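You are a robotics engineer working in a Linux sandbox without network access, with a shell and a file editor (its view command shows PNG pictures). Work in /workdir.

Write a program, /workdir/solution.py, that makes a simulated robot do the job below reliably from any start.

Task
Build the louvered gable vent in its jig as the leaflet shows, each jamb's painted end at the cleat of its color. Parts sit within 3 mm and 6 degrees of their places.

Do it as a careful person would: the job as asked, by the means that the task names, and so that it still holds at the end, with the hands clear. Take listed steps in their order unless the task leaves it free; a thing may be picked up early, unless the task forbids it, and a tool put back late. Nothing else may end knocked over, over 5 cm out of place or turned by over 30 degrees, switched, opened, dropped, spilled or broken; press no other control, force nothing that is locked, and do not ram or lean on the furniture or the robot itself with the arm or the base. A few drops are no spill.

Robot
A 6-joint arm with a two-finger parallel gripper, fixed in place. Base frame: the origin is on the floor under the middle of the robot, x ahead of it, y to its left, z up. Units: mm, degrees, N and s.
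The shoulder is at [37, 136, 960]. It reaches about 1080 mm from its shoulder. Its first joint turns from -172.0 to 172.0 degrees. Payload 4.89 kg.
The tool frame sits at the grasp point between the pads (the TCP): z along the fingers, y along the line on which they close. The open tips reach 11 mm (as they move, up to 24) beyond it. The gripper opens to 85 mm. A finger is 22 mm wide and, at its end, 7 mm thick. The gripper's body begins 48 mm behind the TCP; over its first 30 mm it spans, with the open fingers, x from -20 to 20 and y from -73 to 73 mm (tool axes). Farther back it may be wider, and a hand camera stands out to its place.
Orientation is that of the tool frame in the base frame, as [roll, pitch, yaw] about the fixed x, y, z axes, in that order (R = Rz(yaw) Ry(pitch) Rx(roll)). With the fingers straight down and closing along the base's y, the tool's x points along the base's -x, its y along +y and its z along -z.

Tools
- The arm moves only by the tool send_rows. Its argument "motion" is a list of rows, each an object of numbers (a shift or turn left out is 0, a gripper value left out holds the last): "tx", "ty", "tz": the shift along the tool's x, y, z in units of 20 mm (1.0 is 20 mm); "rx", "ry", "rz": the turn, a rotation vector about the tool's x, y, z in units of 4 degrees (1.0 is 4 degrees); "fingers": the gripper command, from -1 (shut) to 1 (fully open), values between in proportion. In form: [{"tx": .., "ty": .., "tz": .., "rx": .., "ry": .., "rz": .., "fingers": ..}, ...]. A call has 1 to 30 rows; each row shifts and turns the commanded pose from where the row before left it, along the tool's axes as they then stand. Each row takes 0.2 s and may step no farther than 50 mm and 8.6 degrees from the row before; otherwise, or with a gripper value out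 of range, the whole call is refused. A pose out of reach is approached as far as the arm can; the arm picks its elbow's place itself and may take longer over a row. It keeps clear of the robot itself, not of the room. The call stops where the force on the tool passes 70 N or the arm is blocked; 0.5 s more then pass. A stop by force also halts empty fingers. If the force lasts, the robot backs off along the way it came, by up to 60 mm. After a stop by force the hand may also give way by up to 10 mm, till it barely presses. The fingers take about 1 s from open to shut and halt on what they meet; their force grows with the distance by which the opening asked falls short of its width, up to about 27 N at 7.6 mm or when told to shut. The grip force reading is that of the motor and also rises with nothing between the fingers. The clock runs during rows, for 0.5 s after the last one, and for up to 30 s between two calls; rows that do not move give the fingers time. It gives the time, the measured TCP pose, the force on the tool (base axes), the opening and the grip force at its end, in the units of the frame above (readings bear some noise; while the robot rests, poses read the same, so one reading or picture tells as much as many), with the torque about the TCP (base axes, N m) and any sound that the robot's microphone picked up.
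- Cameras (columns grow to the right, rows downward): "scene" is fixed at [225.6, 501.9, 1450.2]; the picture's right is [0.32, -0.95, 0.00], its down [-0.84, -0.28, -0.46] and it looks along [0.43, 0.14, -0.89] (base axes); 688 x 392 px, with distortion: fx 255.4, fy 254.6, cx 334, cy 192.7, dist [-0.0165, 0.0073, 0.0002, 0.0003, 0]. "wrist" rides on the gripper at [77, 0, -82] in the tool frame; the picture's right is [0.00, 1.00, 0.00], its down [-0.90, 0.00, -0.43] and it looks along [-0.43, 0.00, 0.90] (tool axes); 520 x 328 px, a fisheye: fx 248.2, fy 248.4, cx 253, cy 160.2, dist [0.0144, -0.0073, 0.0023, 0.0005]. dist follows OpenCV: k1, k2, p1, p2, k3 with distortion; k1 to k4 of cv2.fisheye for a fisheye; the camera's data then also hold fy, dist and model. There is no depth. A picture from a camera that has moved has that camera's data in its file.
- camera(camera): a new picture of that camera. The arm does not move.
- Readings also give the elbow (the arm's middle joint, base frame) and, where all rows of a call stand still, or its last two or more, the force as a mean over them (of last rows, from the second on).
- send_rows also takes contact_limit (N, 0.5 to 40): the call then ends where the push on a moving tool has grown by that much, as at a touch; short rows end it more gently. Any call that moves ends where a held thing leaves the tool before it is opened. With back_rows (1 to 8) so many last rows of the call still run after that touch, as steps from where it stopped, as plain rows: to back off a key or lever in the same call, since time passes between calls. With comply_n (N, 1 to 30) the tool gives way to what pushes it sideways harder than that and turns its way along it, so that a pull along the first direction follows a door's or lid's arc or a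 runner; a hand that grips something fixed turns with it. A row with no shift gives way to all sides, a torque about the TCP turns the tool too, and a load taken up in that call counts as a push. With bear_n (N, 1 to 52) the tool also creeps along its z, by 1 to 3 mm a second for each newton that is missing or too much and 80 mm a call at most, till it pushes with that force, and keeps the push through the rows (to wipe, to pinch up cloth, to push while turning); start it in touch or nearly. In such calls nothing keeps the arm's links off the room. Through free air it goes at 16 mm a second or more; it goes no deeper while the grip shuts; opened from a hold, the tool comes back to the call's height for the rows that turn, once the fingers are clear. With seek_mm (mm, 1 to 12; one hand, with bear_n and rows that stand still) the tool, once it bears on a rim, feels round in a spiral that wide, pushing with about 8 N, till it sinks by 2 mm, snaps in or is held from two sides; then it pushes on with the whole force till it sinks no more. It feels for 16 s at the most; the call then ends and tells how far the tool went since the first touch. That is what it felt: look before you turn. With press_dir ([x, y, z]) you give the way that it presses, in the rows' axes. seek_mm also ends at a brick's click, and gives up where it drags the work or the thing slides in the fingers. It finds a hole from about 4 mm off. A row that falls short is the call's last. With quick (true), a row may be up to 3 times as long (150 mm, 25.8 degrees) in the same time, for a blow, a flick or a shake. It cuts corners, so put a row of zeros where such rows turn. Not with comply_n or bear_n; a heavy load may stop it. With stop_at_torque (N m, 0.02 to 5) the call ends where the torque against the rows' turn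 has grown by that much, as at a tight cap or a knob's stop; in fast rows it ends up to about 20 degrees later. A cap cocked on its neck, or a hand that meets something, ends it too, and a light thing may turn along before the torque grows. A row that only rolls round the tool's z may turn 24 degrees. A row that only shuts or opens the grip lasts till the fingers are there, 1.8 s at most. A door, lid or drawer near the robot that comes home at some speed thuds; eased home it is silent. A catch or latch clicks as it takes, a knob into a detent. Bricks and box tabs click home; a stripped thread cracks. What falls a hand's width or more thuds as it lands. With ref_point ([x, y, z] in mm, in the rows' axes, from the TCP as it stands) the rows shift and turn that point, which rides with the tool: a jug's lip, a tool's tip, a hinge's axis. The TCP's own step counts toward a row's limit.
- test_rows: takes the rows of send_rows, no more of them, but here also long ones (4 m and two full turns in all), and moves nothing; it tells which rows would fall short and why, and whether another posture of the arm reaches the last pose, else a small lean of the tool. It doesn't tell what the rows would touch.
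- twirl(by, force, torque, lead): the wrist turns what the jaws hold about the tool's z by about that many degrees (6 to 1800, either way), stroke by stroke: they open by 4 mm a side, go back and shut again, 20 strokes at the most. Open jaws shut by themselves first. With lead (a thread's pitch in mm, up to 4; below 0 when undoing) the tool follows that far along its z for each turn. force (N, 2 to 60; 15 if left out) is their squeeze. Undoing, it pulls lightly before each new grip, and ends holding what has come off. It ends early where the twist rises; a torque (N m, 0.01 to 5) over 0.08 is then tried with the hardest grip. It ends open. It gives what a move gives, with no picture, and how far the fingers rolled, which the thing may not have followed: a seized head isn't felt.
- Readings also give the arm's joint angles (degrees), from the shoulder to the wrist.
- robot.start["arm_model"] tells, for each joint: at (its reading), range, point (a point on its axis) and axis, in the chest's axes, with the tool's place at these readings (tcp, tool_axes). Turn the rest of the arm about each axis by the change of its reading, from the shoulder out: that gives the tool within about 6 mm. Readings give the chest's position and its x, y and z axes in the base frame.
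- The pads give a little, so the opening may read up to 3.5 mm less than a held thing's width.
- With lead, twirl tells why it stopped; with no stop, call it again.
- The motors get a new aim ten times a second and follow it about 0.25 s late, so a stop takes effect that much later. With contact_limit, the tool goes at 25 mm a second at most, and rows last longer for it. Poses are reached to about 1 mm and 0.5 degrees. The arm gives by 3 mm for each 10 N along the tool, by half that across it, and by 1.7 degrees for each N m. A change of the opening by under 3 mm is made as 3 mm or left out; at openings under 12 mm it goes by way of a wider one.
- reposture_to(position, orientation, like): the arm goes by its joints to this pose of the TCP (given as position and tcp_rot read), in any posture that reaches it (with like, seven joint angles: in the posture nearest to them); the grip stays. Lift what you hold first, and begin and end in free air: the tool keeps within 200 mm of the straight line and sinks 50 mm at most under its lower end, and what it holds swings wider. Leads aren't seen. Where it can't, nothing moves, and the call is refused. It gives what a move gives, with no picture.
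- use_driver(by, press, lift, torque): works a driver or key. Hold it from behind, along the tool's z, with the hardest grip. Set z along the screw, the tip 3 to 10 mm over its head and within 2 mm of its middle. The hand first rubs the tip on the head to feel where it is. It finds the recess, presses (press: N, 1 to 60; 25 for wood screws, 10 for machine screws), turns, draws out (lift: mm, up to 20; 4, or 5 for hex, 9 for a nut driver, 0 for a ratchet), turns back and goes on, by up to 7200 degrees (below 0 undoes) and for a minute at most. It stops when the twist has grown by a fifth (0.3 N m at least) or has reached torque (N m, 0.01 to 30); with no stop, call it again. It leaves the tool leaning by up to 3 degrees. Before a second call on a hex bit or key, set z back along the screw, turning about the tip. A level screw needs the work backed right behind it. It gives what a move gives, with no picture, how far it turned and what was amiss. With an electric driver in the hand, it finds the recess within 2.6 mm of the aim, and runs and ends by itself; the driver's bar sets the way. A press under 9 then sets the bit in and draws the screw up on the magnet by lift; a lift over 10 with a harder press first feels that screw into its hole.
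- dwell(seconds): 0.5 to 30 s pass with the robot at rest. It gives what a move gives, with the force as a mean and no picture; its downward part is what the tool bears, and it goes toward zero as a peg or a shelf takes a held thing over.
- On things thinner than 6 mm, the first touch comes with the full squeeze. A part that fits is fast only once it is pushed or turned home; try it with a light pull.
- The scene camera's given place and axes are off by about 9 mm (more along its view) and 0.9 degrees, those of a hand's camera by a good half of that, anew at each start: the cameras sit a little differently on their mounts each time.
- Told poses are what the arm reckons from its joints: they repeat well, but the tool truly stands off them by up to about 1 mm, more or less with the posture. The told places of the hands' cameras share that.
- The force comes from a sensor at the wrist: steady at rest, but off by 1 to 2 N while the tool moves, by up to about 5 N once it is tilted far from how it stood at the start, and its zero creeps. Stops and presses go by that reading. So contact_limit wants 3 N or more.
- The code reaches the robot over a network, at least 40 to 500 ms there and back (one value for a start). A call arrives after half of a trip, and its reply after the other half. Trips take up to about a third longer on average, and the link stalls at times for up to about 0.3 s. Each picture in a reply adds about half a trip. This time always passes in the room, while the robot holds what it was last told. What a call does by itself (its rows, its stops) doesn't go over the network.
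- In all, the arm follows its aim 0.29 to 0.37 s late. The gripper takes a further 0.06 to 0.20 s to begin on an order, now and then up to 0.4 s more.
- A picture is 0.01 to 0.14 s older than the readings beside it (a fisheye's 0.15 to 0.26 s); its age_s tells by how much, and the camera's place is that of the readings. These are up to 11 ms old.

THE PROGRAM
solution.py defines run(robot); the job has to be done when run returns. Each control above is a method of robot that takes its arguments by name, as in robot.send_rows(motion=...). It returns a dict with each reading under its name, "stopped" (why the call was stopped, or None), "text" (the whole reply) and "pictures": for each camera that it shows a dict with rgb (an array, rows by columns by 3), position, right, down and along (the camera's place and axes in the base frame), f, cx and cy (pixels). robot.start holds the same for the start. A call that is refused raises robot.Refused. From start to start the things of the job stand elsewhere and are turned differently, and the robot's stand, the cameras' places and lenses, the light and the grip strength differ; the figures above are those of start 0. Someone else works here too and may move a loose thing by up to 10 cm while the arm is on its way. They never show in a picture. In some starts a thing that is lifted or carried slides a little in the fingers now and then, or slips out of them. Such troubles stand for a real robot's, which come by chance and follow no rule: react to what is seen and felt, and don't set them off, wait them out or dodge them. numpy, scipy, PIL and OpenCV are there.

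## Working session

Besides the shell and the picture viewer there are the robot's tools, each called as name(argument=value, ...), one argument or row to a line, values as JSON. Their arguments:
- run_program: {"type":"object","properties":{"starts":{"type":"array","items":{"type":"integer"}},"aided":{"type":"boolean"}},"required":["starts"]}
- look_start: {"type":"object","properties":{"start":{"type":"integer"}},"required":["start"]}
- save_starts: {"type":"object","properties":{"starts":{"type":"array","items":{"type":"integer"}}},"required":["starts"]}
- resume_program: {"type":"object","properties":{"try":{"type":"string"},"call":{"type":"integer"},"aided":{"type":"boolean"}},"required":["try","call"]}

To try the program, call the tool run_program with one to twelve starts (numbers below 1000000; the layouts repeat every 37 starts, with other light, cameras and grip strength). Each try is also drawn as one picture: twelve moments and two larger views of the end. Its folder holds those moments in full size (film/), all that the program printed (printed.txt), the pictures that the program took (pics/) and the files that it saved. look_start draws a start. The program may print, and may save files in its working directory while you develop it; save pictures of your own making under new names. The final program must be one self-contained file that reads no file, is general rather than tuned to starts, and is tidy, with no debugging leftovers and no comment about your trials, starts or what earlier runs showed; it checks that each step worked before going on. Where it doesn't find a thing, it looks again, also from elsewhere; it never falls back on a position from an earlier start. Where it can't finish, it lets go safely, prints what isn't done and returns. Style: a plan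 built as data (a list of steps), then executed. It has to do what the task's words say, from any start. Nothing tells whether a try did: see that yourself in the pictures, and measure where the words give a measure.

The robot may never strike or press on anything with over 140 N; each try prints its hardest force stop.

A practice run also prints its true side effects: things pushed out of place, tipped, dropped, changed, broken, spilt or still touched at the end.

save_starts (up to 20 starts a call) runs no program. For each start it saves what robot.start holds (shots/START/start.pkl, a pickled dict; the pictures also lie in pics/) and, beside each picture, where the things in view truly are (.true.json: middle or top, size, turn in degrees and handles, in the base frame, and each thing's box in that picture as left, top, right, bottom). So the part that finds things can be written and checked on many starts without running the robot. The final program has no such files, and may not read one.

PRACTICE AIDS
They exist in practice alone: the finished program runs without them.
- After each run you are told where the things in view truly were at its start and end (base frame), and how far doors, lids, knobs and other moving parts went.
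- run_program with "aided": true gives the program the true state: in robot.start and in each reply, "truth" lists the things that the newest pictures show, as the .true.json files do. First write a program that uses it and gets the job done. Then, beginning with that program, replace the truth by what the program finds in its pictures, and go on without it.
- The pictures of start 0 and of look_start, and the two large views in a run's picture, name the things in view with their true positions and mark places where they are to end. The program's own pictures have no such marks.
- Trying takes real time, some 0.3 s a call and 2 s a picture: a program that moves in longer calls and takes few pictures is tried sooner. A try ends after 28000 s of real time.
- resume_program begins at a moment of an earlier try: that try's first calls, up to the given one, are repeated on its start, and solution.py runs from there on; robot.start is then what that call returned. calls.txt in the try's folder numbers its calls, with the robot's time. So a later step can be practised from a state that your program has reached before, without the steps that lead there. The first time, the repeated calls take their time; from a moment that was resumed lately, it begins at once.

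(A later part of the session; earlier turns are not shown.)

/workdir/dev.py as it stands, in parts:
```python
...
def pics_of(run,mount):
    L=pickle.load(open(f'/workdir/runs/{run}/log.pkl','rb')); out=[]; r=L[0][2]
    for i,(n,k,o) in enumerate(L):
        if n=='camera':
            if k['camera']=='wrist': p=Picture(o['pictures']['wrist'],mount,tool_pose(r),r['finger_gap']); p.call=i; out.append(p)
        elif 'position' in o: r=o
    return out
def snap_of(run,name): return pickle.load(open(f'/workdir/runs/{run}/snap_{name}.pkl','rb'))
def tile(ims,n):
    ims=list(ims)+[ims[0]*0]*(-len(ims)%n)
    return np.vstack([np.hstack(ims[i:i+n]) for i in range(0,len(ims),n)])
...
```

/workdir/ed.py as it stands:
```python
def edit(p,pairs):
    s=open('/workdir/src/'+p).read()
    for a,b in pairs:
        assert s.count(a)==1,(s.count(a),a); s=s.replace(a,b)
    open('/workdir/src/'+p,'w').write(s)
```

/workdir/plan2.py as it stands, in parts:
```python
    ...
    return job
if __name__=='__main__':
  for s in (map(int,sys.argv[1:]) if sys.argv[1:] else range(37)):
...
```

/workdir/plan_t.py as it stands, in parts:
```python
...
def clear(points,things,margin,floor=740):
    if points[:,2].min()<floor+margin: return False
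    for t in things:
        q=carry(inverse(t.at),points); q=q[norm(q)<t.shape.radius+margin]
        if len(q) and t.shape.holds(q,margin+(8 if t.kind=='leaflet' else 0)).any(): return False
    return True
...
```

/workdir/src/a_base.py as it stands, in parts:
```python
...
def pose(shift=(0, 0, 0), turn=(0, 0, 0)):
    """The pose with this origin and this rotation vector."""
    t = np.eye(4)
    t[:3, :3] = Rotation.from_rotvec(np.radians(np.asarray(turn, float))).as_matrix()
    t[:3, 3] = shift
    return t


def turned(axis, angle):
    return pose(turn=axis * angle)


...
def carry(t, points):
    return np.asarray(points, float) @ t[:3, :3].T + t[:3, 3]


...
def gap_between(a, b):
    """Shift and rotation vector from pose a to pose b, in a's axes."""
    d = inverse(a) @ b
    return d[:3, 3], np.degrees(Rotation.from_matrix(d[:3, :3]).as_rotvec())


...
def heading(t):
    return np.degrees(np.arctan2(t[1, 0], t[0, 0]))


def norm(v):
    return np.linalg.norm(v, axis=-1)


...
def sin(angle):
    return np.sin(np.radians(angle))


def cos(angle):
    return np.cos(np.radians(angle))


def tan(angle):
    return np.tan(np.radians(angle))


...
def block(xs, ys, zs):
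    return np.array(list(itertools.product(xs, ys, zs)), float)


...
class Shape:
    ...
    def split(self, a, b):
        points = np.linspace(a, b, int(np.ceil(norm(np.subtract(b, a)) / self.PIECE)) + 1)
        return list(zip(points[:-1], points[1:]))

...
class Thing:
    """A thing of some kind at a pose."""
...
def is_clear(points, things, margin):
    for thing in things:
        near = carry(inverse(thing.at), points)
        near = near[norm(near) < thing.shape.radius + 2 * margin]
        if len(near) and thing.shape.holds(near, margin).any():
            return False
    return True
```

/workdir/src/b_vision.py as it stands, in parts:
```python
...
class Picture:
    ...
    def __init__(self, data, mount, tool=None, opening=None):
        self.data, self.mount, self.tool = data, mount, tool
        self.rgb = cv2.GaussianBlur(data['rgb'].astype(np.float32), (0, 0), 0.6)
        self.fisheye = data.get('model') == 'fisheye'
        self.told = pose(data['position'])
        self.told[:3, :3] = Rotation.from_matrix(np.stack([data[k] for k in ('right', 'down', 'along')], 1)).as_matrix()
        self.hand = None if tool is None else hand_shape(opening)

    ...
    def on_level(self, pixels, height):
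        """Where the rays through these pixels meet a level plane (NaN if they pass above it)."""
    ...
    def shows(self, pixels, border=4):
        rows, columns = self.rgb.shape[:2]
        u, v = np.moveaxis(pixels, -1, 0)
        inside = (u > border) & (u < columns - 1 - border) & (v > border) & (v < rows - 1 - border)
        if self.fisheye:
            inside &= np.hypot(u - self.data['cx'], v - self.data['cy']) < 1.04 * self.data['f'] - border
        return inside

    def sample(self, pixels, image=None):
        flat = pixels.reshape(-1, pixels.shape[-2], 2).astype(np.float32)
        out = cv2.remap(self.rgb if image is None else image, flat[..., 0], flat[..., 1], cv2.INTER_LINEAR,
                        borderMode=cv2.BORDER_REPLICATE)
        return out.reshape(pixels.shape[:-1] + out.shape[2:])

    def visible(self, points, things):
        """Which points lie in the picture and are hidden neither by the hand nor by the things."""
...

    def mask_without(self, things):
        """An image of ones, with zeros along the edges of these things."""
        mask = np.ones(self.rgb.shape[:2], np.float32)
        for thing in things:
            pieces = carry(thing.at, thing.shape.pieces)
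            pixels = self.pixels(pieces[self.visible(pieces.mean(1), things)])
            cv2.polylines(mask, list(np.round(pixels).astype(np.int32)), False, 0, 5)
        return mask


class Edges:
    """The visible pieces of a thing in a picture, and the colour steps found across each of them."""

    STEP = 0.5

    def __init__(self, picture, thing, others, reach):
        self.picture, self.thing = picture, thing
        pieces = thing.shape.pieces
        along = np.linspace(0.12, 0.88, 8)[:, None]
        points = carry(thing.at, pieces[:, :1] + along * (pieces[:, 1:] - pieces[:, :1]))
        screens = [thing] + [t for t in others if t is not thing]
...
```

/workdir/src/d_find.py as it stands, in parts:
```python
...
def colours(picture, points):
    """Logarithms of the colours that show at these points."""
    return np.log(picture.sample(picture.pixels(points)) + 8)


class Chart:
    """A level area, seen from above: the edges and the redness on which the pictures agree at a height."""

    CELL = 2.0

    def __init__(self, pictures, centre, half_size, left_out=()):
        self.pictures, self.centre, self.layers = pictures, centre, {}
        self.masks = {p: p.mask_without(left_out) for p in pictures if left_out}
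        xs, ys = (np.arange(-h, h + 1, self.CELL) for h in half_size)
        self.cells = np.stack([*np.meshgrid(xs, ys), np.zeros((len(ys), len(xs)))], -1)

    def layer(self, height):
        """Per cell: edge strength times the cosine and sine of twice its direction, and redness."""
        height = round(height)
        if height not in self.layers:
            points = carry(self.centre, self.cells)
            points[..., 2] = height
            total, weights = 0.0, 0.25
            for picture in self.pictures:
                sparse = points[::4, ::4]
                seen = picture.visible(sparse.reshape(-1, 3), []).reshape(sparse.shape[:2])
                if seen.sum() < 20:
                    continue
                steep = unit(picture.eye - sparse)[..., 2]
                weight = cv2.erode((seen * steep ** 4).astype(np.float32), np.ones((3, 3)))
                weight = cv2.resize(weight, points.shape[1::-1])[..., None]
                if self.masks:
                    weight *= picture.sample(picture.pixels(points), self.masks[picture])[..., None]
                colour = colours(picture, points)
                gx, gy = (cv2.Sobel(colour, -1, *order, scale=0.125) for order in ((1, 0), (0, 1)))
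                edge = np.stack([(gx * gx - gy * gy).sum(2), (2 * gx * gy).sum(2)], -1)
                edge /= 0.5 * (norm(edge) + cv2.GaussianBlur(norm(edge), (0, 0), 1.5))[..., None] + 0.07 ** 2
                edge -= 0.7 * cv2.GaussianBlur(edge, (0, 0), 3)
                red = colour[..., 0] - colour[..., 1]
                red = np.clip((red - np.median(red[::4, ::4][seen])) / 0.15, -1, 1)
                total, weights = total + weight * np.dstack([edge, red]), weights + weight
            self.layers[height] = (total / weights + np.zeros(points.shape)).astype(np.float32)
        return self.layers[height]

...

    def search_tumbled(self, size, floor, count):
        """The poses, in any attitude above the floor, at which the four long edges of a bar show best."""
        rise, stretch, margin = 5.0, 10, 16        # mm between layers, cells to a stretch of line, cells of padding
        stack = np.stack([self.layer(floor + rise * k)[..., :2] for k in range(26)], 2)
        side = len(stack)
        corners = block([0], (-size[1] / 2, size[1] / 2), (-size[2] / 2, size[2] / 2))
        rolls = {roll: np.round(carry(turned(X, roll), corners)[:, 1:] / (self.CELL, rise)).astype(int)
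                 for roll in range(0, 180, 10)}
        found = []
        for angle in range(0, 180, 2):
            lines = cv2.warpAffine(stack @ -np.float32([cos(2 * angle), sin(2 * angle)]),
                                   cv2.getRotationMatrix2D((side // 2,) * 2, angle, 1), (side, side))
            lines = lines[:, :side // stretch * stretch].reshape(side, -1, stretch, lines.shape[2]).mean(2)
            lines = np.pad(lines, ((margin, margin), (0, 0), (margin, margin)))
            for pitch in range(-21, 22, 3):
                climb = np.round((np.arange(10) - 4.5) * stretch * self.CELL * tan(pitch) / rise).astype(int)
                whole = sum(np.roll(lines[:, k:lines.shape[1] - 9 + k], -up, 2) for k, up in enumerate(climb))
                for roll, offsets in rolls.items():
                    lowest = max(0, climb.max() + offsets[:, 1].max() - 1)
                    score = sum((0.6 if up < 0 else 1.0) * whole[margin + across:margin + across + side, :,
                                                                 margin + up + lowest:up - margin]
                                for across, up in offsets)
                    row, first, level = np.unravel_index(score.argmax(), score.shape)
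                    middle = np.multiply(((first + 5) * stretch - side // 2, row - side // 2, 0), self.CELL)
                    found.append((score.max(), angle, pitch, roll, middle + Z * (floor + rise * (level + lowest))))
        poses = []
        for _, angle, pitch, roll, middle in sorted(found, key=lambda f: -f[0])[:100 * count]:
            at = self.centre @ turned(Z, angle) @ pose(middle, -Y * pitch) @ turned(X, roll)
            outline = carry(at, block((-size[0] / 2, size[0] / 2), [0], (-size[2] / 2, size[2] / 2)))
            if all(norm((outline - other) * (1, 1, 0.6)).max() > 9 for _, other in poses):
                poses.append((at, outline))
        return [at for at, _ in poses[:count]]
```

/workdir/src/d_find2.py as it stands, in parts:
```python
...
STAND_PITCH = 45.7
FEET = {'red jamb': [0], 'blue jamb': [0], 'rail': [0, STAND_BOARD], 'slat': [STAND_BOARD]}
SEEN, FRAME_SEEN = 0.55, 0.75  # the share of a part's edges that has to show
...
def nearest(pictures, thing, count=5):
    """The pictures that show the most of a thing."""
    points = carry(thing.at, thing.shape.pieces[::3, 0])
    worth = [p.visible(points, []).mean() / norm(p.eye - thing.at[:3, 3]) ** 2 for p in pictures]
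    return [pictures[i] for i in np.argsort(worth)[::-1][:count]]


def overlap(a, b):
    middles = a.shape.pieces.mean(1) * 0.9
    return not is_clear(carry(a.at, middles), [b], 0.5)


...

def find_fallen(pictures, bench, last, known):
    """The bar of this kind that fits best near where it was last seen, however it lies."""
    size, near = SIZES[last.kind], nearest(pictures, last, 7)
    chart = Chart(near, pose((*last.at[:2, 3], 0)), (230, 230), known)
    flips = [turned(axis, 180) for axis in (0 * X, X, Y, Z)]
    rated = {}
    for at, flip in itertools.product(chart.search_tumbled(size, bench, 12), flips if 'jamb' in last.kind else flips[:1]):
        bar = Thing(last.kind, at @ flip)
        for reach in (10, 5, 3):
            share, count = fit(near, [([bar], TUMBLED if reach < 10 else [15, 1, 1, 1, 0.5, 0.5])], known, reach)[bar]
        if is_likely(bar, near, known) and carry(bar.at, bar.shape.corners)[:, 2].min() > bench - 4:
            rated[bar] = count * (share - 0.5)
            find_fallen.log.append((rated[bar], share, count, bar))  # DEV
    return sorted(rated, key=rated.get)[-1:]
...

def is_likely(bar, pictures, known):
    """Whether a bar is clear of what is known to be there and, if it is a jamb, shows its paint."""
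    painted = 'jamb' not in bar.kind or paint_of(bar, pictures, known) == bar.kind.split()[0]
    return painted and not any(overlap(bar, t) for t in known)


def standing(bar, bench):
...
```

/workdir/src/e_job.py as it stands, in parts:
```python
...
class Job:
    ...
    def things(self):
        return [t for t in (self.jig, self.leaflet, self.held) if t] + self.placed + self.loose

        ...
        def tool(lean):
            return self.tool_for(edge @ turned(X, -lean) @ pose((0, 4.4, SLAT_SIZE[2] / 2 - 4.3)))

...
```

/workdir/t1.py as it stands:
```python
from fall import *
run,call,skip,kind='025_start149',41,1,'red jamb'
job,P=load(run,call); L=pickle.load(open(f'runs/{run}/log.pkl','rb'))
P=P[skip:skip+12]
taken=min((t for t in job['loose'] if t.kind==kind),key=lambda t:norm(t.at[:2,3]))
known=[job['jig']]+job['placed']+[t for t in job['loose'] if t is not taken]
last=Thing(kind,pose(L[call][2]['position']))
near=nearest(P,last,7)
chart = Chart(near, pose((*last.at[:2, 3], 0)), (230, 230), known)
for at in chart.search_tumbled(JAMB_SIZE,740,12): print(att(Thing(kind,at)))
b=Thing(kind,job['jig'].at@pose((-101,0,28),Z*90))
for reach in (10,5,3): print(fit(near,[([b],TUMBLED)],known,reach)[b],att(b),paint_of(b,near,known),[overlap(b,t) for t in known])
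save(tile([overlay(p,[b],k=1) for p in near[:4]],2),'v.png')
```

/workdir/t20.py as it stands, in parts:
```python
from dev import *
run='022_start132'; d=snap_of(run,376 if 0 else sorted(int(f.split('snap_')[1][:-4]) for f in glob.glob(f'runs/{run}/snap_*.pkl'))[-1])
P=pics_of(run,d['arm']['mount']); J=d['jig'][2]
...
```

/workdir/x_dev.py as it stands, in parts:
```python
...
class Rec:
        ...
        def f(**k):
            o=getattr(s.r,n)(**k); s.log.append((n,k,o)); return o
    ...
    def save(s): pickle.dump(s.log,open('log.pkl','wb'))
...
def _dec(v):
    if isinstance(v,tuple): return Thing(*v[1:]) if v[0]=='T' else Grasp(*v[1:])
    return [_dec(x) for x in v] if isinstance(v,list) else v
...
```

```bash
cd /workdir && python - <<'EOF'
from ed import edit
s=open('src/d_find.py').read()
i=s.index('    def search_tumbled')
s=s[:i]+'''    def search_tumbled(self, size, floor, count):
        """The poses, in any attitude above the floor, at which the four long edges of a bar show best."""
        rise, stretch, pad = 5.0, 10, 16           # mm between layers; cells to a tenth of the bar; cells of padding
        stack = np.stack([self.layer(floor + rise * k)[..., :2] for k in range(26)], 2)
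        side, rows = len(stack), np.arange(35, len(stack) - 35)
        corners = block([0], (-size[1] / 2, size[1] / 2), (-size[2] / 2, size[2] / 2))
        rolls = {roll: np.round(carry(turned(X, roll), corners)[:, 1:] / (self.CELL, rise)).astype(int)
                 for roll in range(0, 180, 10)}
        found = []
        for angle in range(0, 180, 2):
            lines = cv2.warpAffine(stack @ -np.float32([cos(2 * angle), sin(2 * angle)]),
                                   cv2.getRotationMatrix2D((side // 2,) * 2, angle, 1), (side, side))
            lines = lines[:, :side // stretch * stretch].reshape(side, -1, stretch, lines.shape[2]).mean(2)
            lines = np.pad(lines, ((0, 0), (0, 0), (pad, pad)))
            best = np.full((len(rows), 5), -9.0)
            for pitch in range(-21, 22, 3):
                climb = np.round((np.arange(10) - 4.5) * stretch * self.CELL * tan(pitch) / rise).astype(int)
                whole = sum(np.roll(lines[:, k:lines.shape[1] - 9 + k], -up, 2) for k, up in enumerate(climb))
                for roll, offsets in rolls.items():
                    lowest = max(0, climb.max() + offsets[:, 1].max() - 1)
                    score = sum((0.6 if up < 0 else 1.0) * whole[rows + across, :, pad + up + lowest:up - pad]
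                                for across, up in offsets)
                    first, level = np.unravel_index(score.reshape(len(rows), -1).argmax(1), score.shape[1:])
                    new = np.stack(np.broadcast_arrays(score[rows - rows[0], first, level], first, level + lowest,
                                                       pitch, roll), 1)
                    best = np.where(new[:, :1] > best[:, :1], new, best)
            found += [(*values, angle, row) for values, row in zip(best, rows)]
        poses = []
        for _, first, level, pitch, roll, angle, row in sorted(found, reverse=True)[:100 * count]:
            middle = np.multiply(((first + 5) * stretch - side // 2, row - side // 2, 0), self.CELL)
            at = self.centre @ turned(Z, angle) @ pose(middle + Z * (floor + rise * level), -Y * pitch) @ turned(X, roll)
            if all(norm(gap_between(other, at)[0][1:]) > 7 or abs(other[:3, 0] @ at[:3, 0]) < cos(12) for other in poses):
                poses.append(at)
        return poses[:count]
'''
open('src/d_find.py','w').write(s)
edit('b_vision.py',[('''        """An image of ones, with zeros along the edges of these things."""''','''        """An image of ones, with zeros along the edges of these things and all over the leaflet's print."""'''),
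('''            cv2.polylines(mask, list(np.round(pixels).astype(np.int32)), False, 0, 5)
''','''            cv2.polylines(mask, list(np.round(pixels).astype(np.int32)), False, 0, 5)
            if thing.kind == 'leaflet':
                pixels = self.pixels(np.linspace(pieces[:, 0], pieces[:, 0].mean(0), 12).reshape(-1, 3))
                if self.shows(pixels, -40).any():
                    cv2.fillConvexPoly(mask, cv2.convexHull(pixels[self.shows(pixels, -40)].astype(np.int32)), 0)
''')])
edit('d_find2.py',[('''def overlap(a, b):
    middles = a.shape.pieces.mean(1) * 0.9
    return not is_clear(carry(a.at, middles), [b], 0.5)
''','''def overlap(a, b, core=0.9):
    return not is_clear(carry(a.at, a.shape.pieces.mean(1) * (0.9, core, 0.9)), [b], 0.5)
'''),
('''def is_likely(bar, pictures, known):''','''def is_likely(bar, pictures, known, core=0.9):'''),
("not any(overlap(bar, t) for t in known)\n\n","not any(overlap(bar, t, core) for t in known)\n\n"),
("if is_likely(bar, near, known) and","if is_likely(bar, near, known, 0.1) and")])
EOF
sed -i "s/known=\[job\['jig'\]\]+/known=[job['jig'],job['leaflet']]+/" fall.py t1.py; OMP_NUM_THREADS=1 python fall.py; OMP_NUM_THREADS=1 python t1.py
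```

```text
025_start153 29.205050706863403
  8.8 0.54 235 at [439. 658. 758.] head 39 pitch 4 roll 93
025_start149 27.873788595199585
  12.6 0.54 300 at [368. 593. 787.] head 47 pitch 0 roll 121
024_start117 14.402002096176147
  61.3 0.90 152 at [756. 367. 766.] head 133 pitch -12 roll 92
  46.3 0.82 145 at [757. 366. 761.] head 133 pitch -7 roll 92
  5.8 0.53 184 at [796. 399. 770.] head 133 pitch -11 roll 79
  -14.2 0.42 180 at [819. 376. 760.] head 134 pitch 4 roll 82
  -19.7 0.39 178 at [810. 377. 789.] head 135 pitch 15 roll 93
  -36.9 0.32 200 at [804. 371. 845.] head 131 pitch 4 roll 89
at [270. 698. 805.] head 136 pitch -6 roll 70
at [272. 699. 795.] head 134 pitch -15 roll 70
at [283. 685. 805.] head 140 pitch 6 roll 70
at [272. 701. 790.] head 138 pitch -3 roll 70
at [269. 700. 800.] head 140 pitch 6 roll 70
at [263. 695. 825.] head 144 pitch 15 roll 70
at [265. 697. 815.] head 142 pitch 12 roll 70
at [365. 590. 790.] head 48 pitch 0 roll 120
at [274. 702. 780.] head 136 pitch -9 roll 70
at [266. 695. 820.] head 138 pitch 0 roll 70
at [266. 693. 825.] head 134 pitch -12 roll 70
at [264. 692. 830.] head 138 pitch 0 roll 70
(np.float64(0.8445855334804119), np.float64(345.17868950649535)) at [373. 613. 780.] head 47 pitch -0 roll -1 red [True, False, False, False, False, False, False, False, False, False]
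(np.float64(0.8467682095482841), np.float64(348.40400410033135)) at [373. 613. 780.] head 47 pitch -0 roll -1 red [True, False, False, False, False, False, False, False, False, False]
(np.float64(0.8428728379450988), np.float64(349.7904098216601)) at [373. 613. 780.] head 47 pitch -0 roll -1 red [True, False, False, False, False, False, False, False, False, False]
```

```bash
cd /workdir && cat >> t1.py <<'EOF'
ims=[]
for h in (755,770,785,800,808,830):
    l=chart.layer(h); a=47; 
    v=np.stack([-(l[...,:2]@[cos(2*a),sin(2*a)]),-(l[...,:2]@[cos(2*a+180),sin(2*a+180)]),0*l[...,0]],-1)
    ims.append(cv2.resize((np.clip(v,0,1)*255).astype(np.uint8)[::-1],None,fx=1.5,fy=1.5))
a=tile(ims,3)
b=tile([(p.data['rgb']*(0.4+0.6*chart.masks[p][...,None])).astype(np.uint8) for p in near[:2]],2)
save(np.vstack([a[:,:1038],b[:,:1038]]),'v.png')
EOF
OMP_NUM_THREADS=1 python t1.py >/dev/null
```

```text
(no output)
```

View /workdir/v.png

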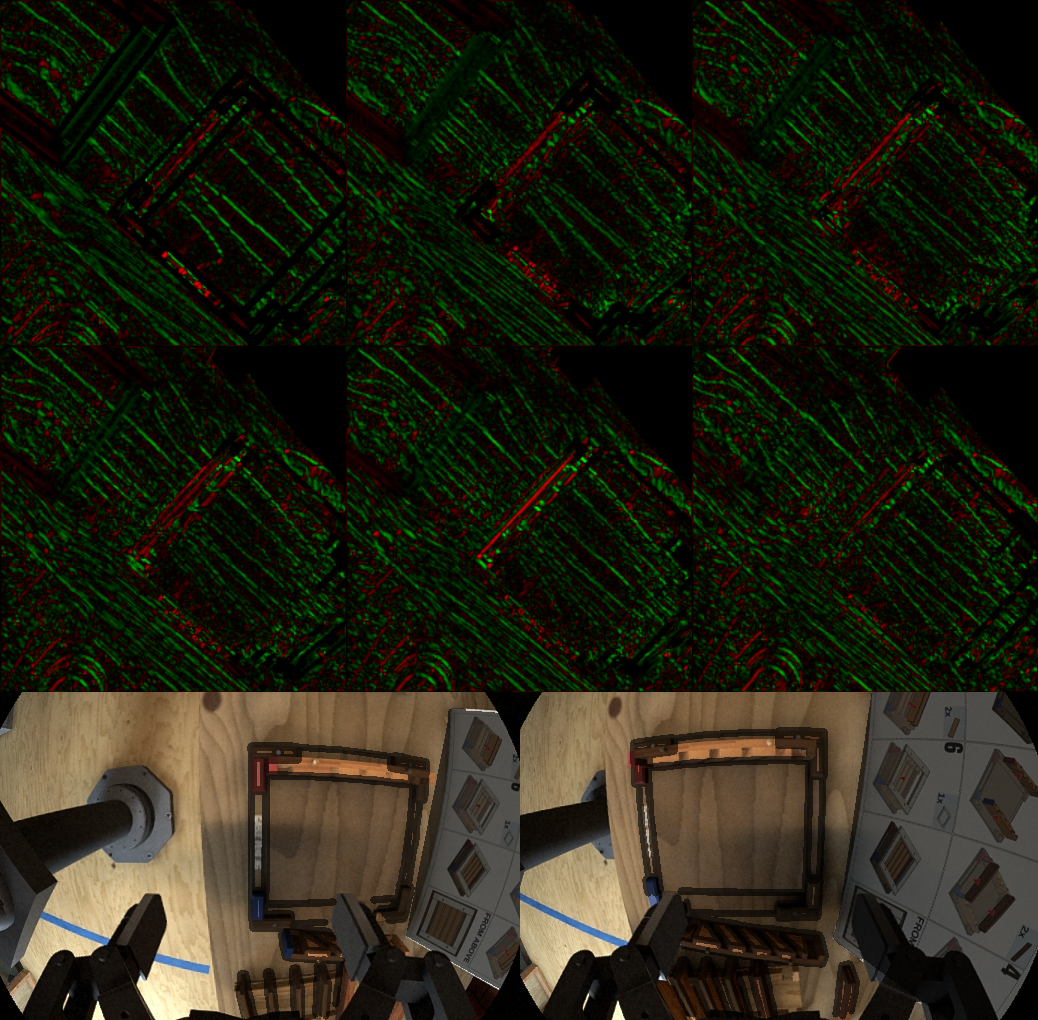

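```bash
cd /workdir && python - <<'EOF'
from ed import edit
s=open('src/b_vision.py').read()
i=s.index('\n    def mask_without'); j=s.index('\n\nclass Edges')
open('src/b_vision.py','w').write(s[:i]+s[j:])
s=open('src/d_find.py').read()
i=s.index('    def search_tumbled')
s=s[:i]+'''    def search_tumbled(self, size, floor, count):
        """The poses, in any attitude above the floor, at which the four long edges of a bar show best."""
        rise, stretch, pad = 5.0, 10, 16           # mm between layers; cells to a tenth of the bar; cells of padding
        stack = np.stack([self.layer(floor + rise * k)[..., :2] for k in range(26)], 2)
        side = len(stack)
        corners = block([0], (-size[1] / 2, size[1] / 2), (-size[2] / 2, size[2] / 2))
        rolls = {roll: np.round(carry(turned(X, roll), corners)[:, 1:] / (self.CELL, rise)).astype(int)
                 for roll in range(0, 180, 10)}
        found = []
        for angle in range(0, 180, 2):
            lines = cv2.warpAffine(stack @ -np.float32([cos(2 * angle), sin(2 * angle)]),
                                   cv2.getRotationMatrix2D((side // 2,) * 2, angle, 1), (side, side))
            lines = lines[:, :side // stretch * stretch].reshape(side, -1, stretch, lines.shape[2]).mean(2)
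            lines = np.pad(lines, ((0, 0), (0, 0), (pad, pad)))
            for pitch in range(-21, 22, 3):
                climb = np.round((np.arange(10) - 4.5) * stretch * self.CELL * tan(pitch) / rise).astype(int)
                whole = sum(np.roll(lines[:, k:lines.shape[1] - 9 + k], -up, 2) for k, up in enumerate(climb))
                for roll, offsets in rolls.items():
                    lowest = max(0, climb.max() + offsets[:, 1].max() - 1)
                    score = sum((0.6 if up < 0 else 1.0) * whole[pad + across:across - pad, :, pad + up + lowest:up - pad]
                                for across, up in offsets)
                    row, first, level = np.unravel_index(score.argmax(), score.shape)
                    middle = np.multiply(((first + 5) * stretch - side // 2, pad + row - side // 2, 0), self.CELL)
                    found.append((score.max() * (1.15 if roll % 90 == 0 else 1), angle, pitch, roll,
                                  middle + Z * (floor + rise * (level + lowest))))
        poses = []
        for _, angle, pitch, roll, middle in sorted(found, key=lambda f: -f[0])[:100 * count]:
            at = self.centre @ turned(Z, angle) @ pose(middle, -Y * pitch) @ turned(X, roll)
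            outline = carry(at, block((-size[0] / 2, size[0] / 2), [0], (-size[2] / 2, size[2] / 2)))
            if all(norm((outline - other) * (1, 1, 0.6)).max() > 9 for _, other in poses):
                poses.append((at, outline))
        return [at for at, _ in poses[:count]]
'''
open('src/d_find.py','w').write(s)
edit('d_find.py',[('''left_out=()):
        self.pictures, self.centre, self.layers = pictures, centre, {}
        self.masks = {p: p.mask_without(left_out) for p in pictures if left_out}
''','''masks=None):
        self.pictures, self.centre, self.masks, self.layers = pictures, centre, masks, {}
'''),
('''                if self.masks:
                    weight *= picture.sample(picture.pixels(points), self.masks[picture])[..., None]
''',''),
('''                red = colour[..., 0]''','''                if self.masks:
                    edge *= picture.sample(picture.pixels(points), self.masks[picture])[..., None]
                red = colour[..., 0]'''),
('''class Chart:''','''def changes(picture, earlier, level, known):
    """An image of ones where a picture differs from the most alike earlier one, but for the edges of known things."""
    before = min(earlier, key=lambda p: norm(carry(p.camera, Z * 300) - carry(picture.camera, Z * 300))
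                 + norm(p.eye - picture.eye))
    pixels = np.dstack(np.meshgrid(*map(np.arange, picture.rgb.shape[1::-1])))
    old, new = colours(before, np.nan_to_num(picture.on_level(pixels, level))), np.log(picture.rgb + 8)
    new -= np.median(new - old, (0, 1))
    beyond = np.maximum(new - cv2.dilate(old, None), cv2.erode(old, None) - new).max(2)
    mask = cv2.dilate(np.float32(cv2.GaussianBlur(beyond, (0, 0), 1) > 0.05), None, iterations=3)
    for thing in known:
        pieces = carry(thing.at, thing.shape.pieces)
        lines = picture.pixels(pieces[picture.visible(pieces.mean(1), known)])
        cv2.polylines(mask, list(np.round(lines).astype(np.int32)), False, 0, 3)
    return mask


class Chart:''')])
edit('d_find2.py',[("def find_fallen(pictures, bench, last, known):","def find_fallen(pictures, earlier, bench, last, known):"),
("(230, 230), known)","(230, 230), {p: changes(p, earlier, bench, known[1:]) for p in near})")])
EOF
cat > fall.py <<'EOF'
from dev import *
from dev import _dec
def load(run,call):
    """job state at the last snapshot before the call, the first survey's pictures and those after the call"""
    sn=sorted(int(f.split('_')[-1][:-4]) for f in glob.glob(f'runs/{run}/snap_*.pkl'))
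    d=snap_of(run,max(s for s in sn if s<call)); mount=d['arm']['mount']
    job={k:_dec(v) for k,v in d.items() if k!='arm'}; P=pics_of(run,mount)
    return job,P[:12],[p for p in P if p.call>call]
def att(b): return 'at %s head %.0f pitch %.0f roll %.0f'%(b.at[:3,3].round(),heading(b.at),np.degrees(np.arcsin(b.at[2,0])),np.degrees(np.arctan2(b.at[2,1],b.at[2,2])))
if __name__=='__main__':
  ims=[]
  for run,call,skip,kind in (('025_start153',32,1,'red jamb'),('025_start149',41,1,'red jamb'),('024_start117',222,3,'rail')):
    job,E,Q=load(run,call); L=pickle.load(open(f'runs/{run}/log.pkl','rb'))
    taken=min((t for t in job['loose'] if t.kind==kind),key=lambda t:norm(t.at[:2,3]))
    known=[job['jig']]+job['placed']+[t for t in job['loose'] if t is not taken]
    last=Thing(kind,pose(L[call][2]['position']))
    Q=[p for p in Q if p.tool[2,3]>930]
    for k in range(len(Q)//12)[:4]:
        P=Q[12*k:12*k+12]; d=norm(P[3].eye-E[3].eye)
        if (d>20)!=int(sys.argv[1]) : continue
        t=time.time(); find_fallen.log.clear(); r=find_fallen(P,E,740,last,known); print(run,k,'shift %.0f'%d,time.time()-t)
        for sc,sh,n,b in sorted(find_fallen.log,key=lambda f:-f[0])[:3]: print('  %.1f %.2f %.0f'%(sc,sh,n),att(b))
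        if len(ims)<4: ims+=[(p.data['rgb']*(0.35+0.65*changes(p,E,740,known[1:])[...,None])).astype(np.uint8) for p in nearest(P,last,2)]
  save(tile(ims,2),'v%s.png'%sys.argv[1])
EOF
export OMP_NUM_THREADS=1; python fall.py 0 > o0.txt & python fall.py 1 > o1.txt; wait; cat o0.txt o1.txt
```

```text
025_start153 0 shift 87 24.298765659332275
  97.4 0.88 254 at [439. 658. 750.] head 40 pitch 0 roll 88
  97.2 0.88 254 at [439. 658. 750.] head 40 pitch 0 roll 88
  96.4 0.88 254 at [439. 658. 750.] head 40 pitch 0 roll 88
025_start153 1 shift 432 25.630003929138184
  96.9 0.85 276 at [438. 658. 750.] head 40 pitch 0 roll 88
  95.8 0.85 276 at [438. 658. 750.] head 40 pitch 0 roll 88
  95.8 0.85 276 at [438. 658. 750.] head 40 pitch 0 roll 88
025_start153 2 shift 425 24.15322232246399
  101.0 0.89 257 at [439. 658. 751.] head 40 pitch 0 roll 88
  100.0 0.89 257 at [439. 658. 751.] head 40 pitch 0 roll 88
  12.8 0.55 262 at [438. 659. 762.] head 40 pitch 0 roll 111
025_start153 3 shift 449 25.084286212921143
  97.8 0.88 255 at [439. 658. 750.] head 40 pitch 0 roll 88
  97.8 0.88 255 at [439. 658. 750.] head 40 pitch 0 roll 88
  97.3 0.88 255 at [439. 658. 750.] head 40 pitch 0 roll 88
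025_start149 0 shift 83 25.740696907043457
  120.8 0.85 350 at [373. 613. 780.] head 47 pitch -0 roll -1
  52.8 0.69 272 at [373. 613. 780.] head 47 pitch 0 roll -180
  20.3 0.57 279 at [374. 614. 781.] head 47 pitch -0 roll 143
025_start149 1 shift 284 23.510753393173218
  39.7 0.70 202 at [380. 620. 780.] head 47 pitch -0 roll 179
  39.5 0.70 202 at [379. 620. 780.] head 47 pitch -0 roll 179
  23.5 0.61 206 at [374. 627. 780.] head 47 pitch 1 roll 160
025_start149 2 shift 333 21.704053163528442
  112.1 0.83 340 at [374. 614. 780.] head 47 pitch -0 roll -1
  110.5 0.82 340 at [374. 614. 780.] head 47 pitch -0 roll -1
  78.9 0.74 326 at [373. 614. 781.] head 47 pitch -0 roll -180
025_start149 3 shift 488 23.74902653694153
  115.1 0.85 325 at [373. 613. 780.] head 47 pitch -0 roll -1
  34.0 0.63 262 at [380. 621. 780.] head 47 pitch -0 roll 179
024_start117 0 shift 128 12.311497211456299
  64.3 0.92 152 at [756. 367. 766.] head 132 pitch -12 roll 92
  63.3 0.95 140 at [756. 367. 766.] head 133 pitch -11 roll 92
  63.3 0.95 140 at [756. 367. 766.] head 133 pitch -11 roll 92
024_start117 1 shift 262 12.30700945854187
  51.7 0.92 123 at [756. 367. 766.] head 133 pitch -11 roll 92
  51.4 0.93 120 at [756. 367. 766.] head 133 pitch -11 roll 92
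  27.2 0.74 113 at [757. 367. 770.] head 133 pitch -13 roll 89
024_start117 2 shift 315 12.212486743927002
  66.4 0.89 170 at [756. 367. 767.] head 133 pitch -11 roll 91
  58.2 0.88 154 at [756. 367. 767.] head 133 pitch -11 roll 91
  57.4 0.87 154 at [756. 367. 767.] head 133 pitch -11 roll 90
024_start117 3 shift 437 12.063759326934814
  57.2 0.89 145 at [756. 368. 765.] head 133 pitch -11 roll 91
  51.0 0.90 129 at [755. 368. 766.] head 132 pitch -11 roll 91
  18.9 0.61 176 at [778. 417. 768.] head 133 pitch -11 roll 77Traceback (most recent call last):
  File "/workdir/fall.py", line 24, in <module>
    save(tile(ims,2),'v%s.png'%sys.argv[1])
         ~~~~^^^^^^^
  File "/workdir/dev.py", line 25, in tile
    ims=list(ims)+[ims[0]*0]*(-len(ims)%n)
                   ~~~^^^
IndexError: list index out of range
```

View /workdir/v0.png

```text
The path /workdir/v0.png does not exist. Please provide a valid path.
```

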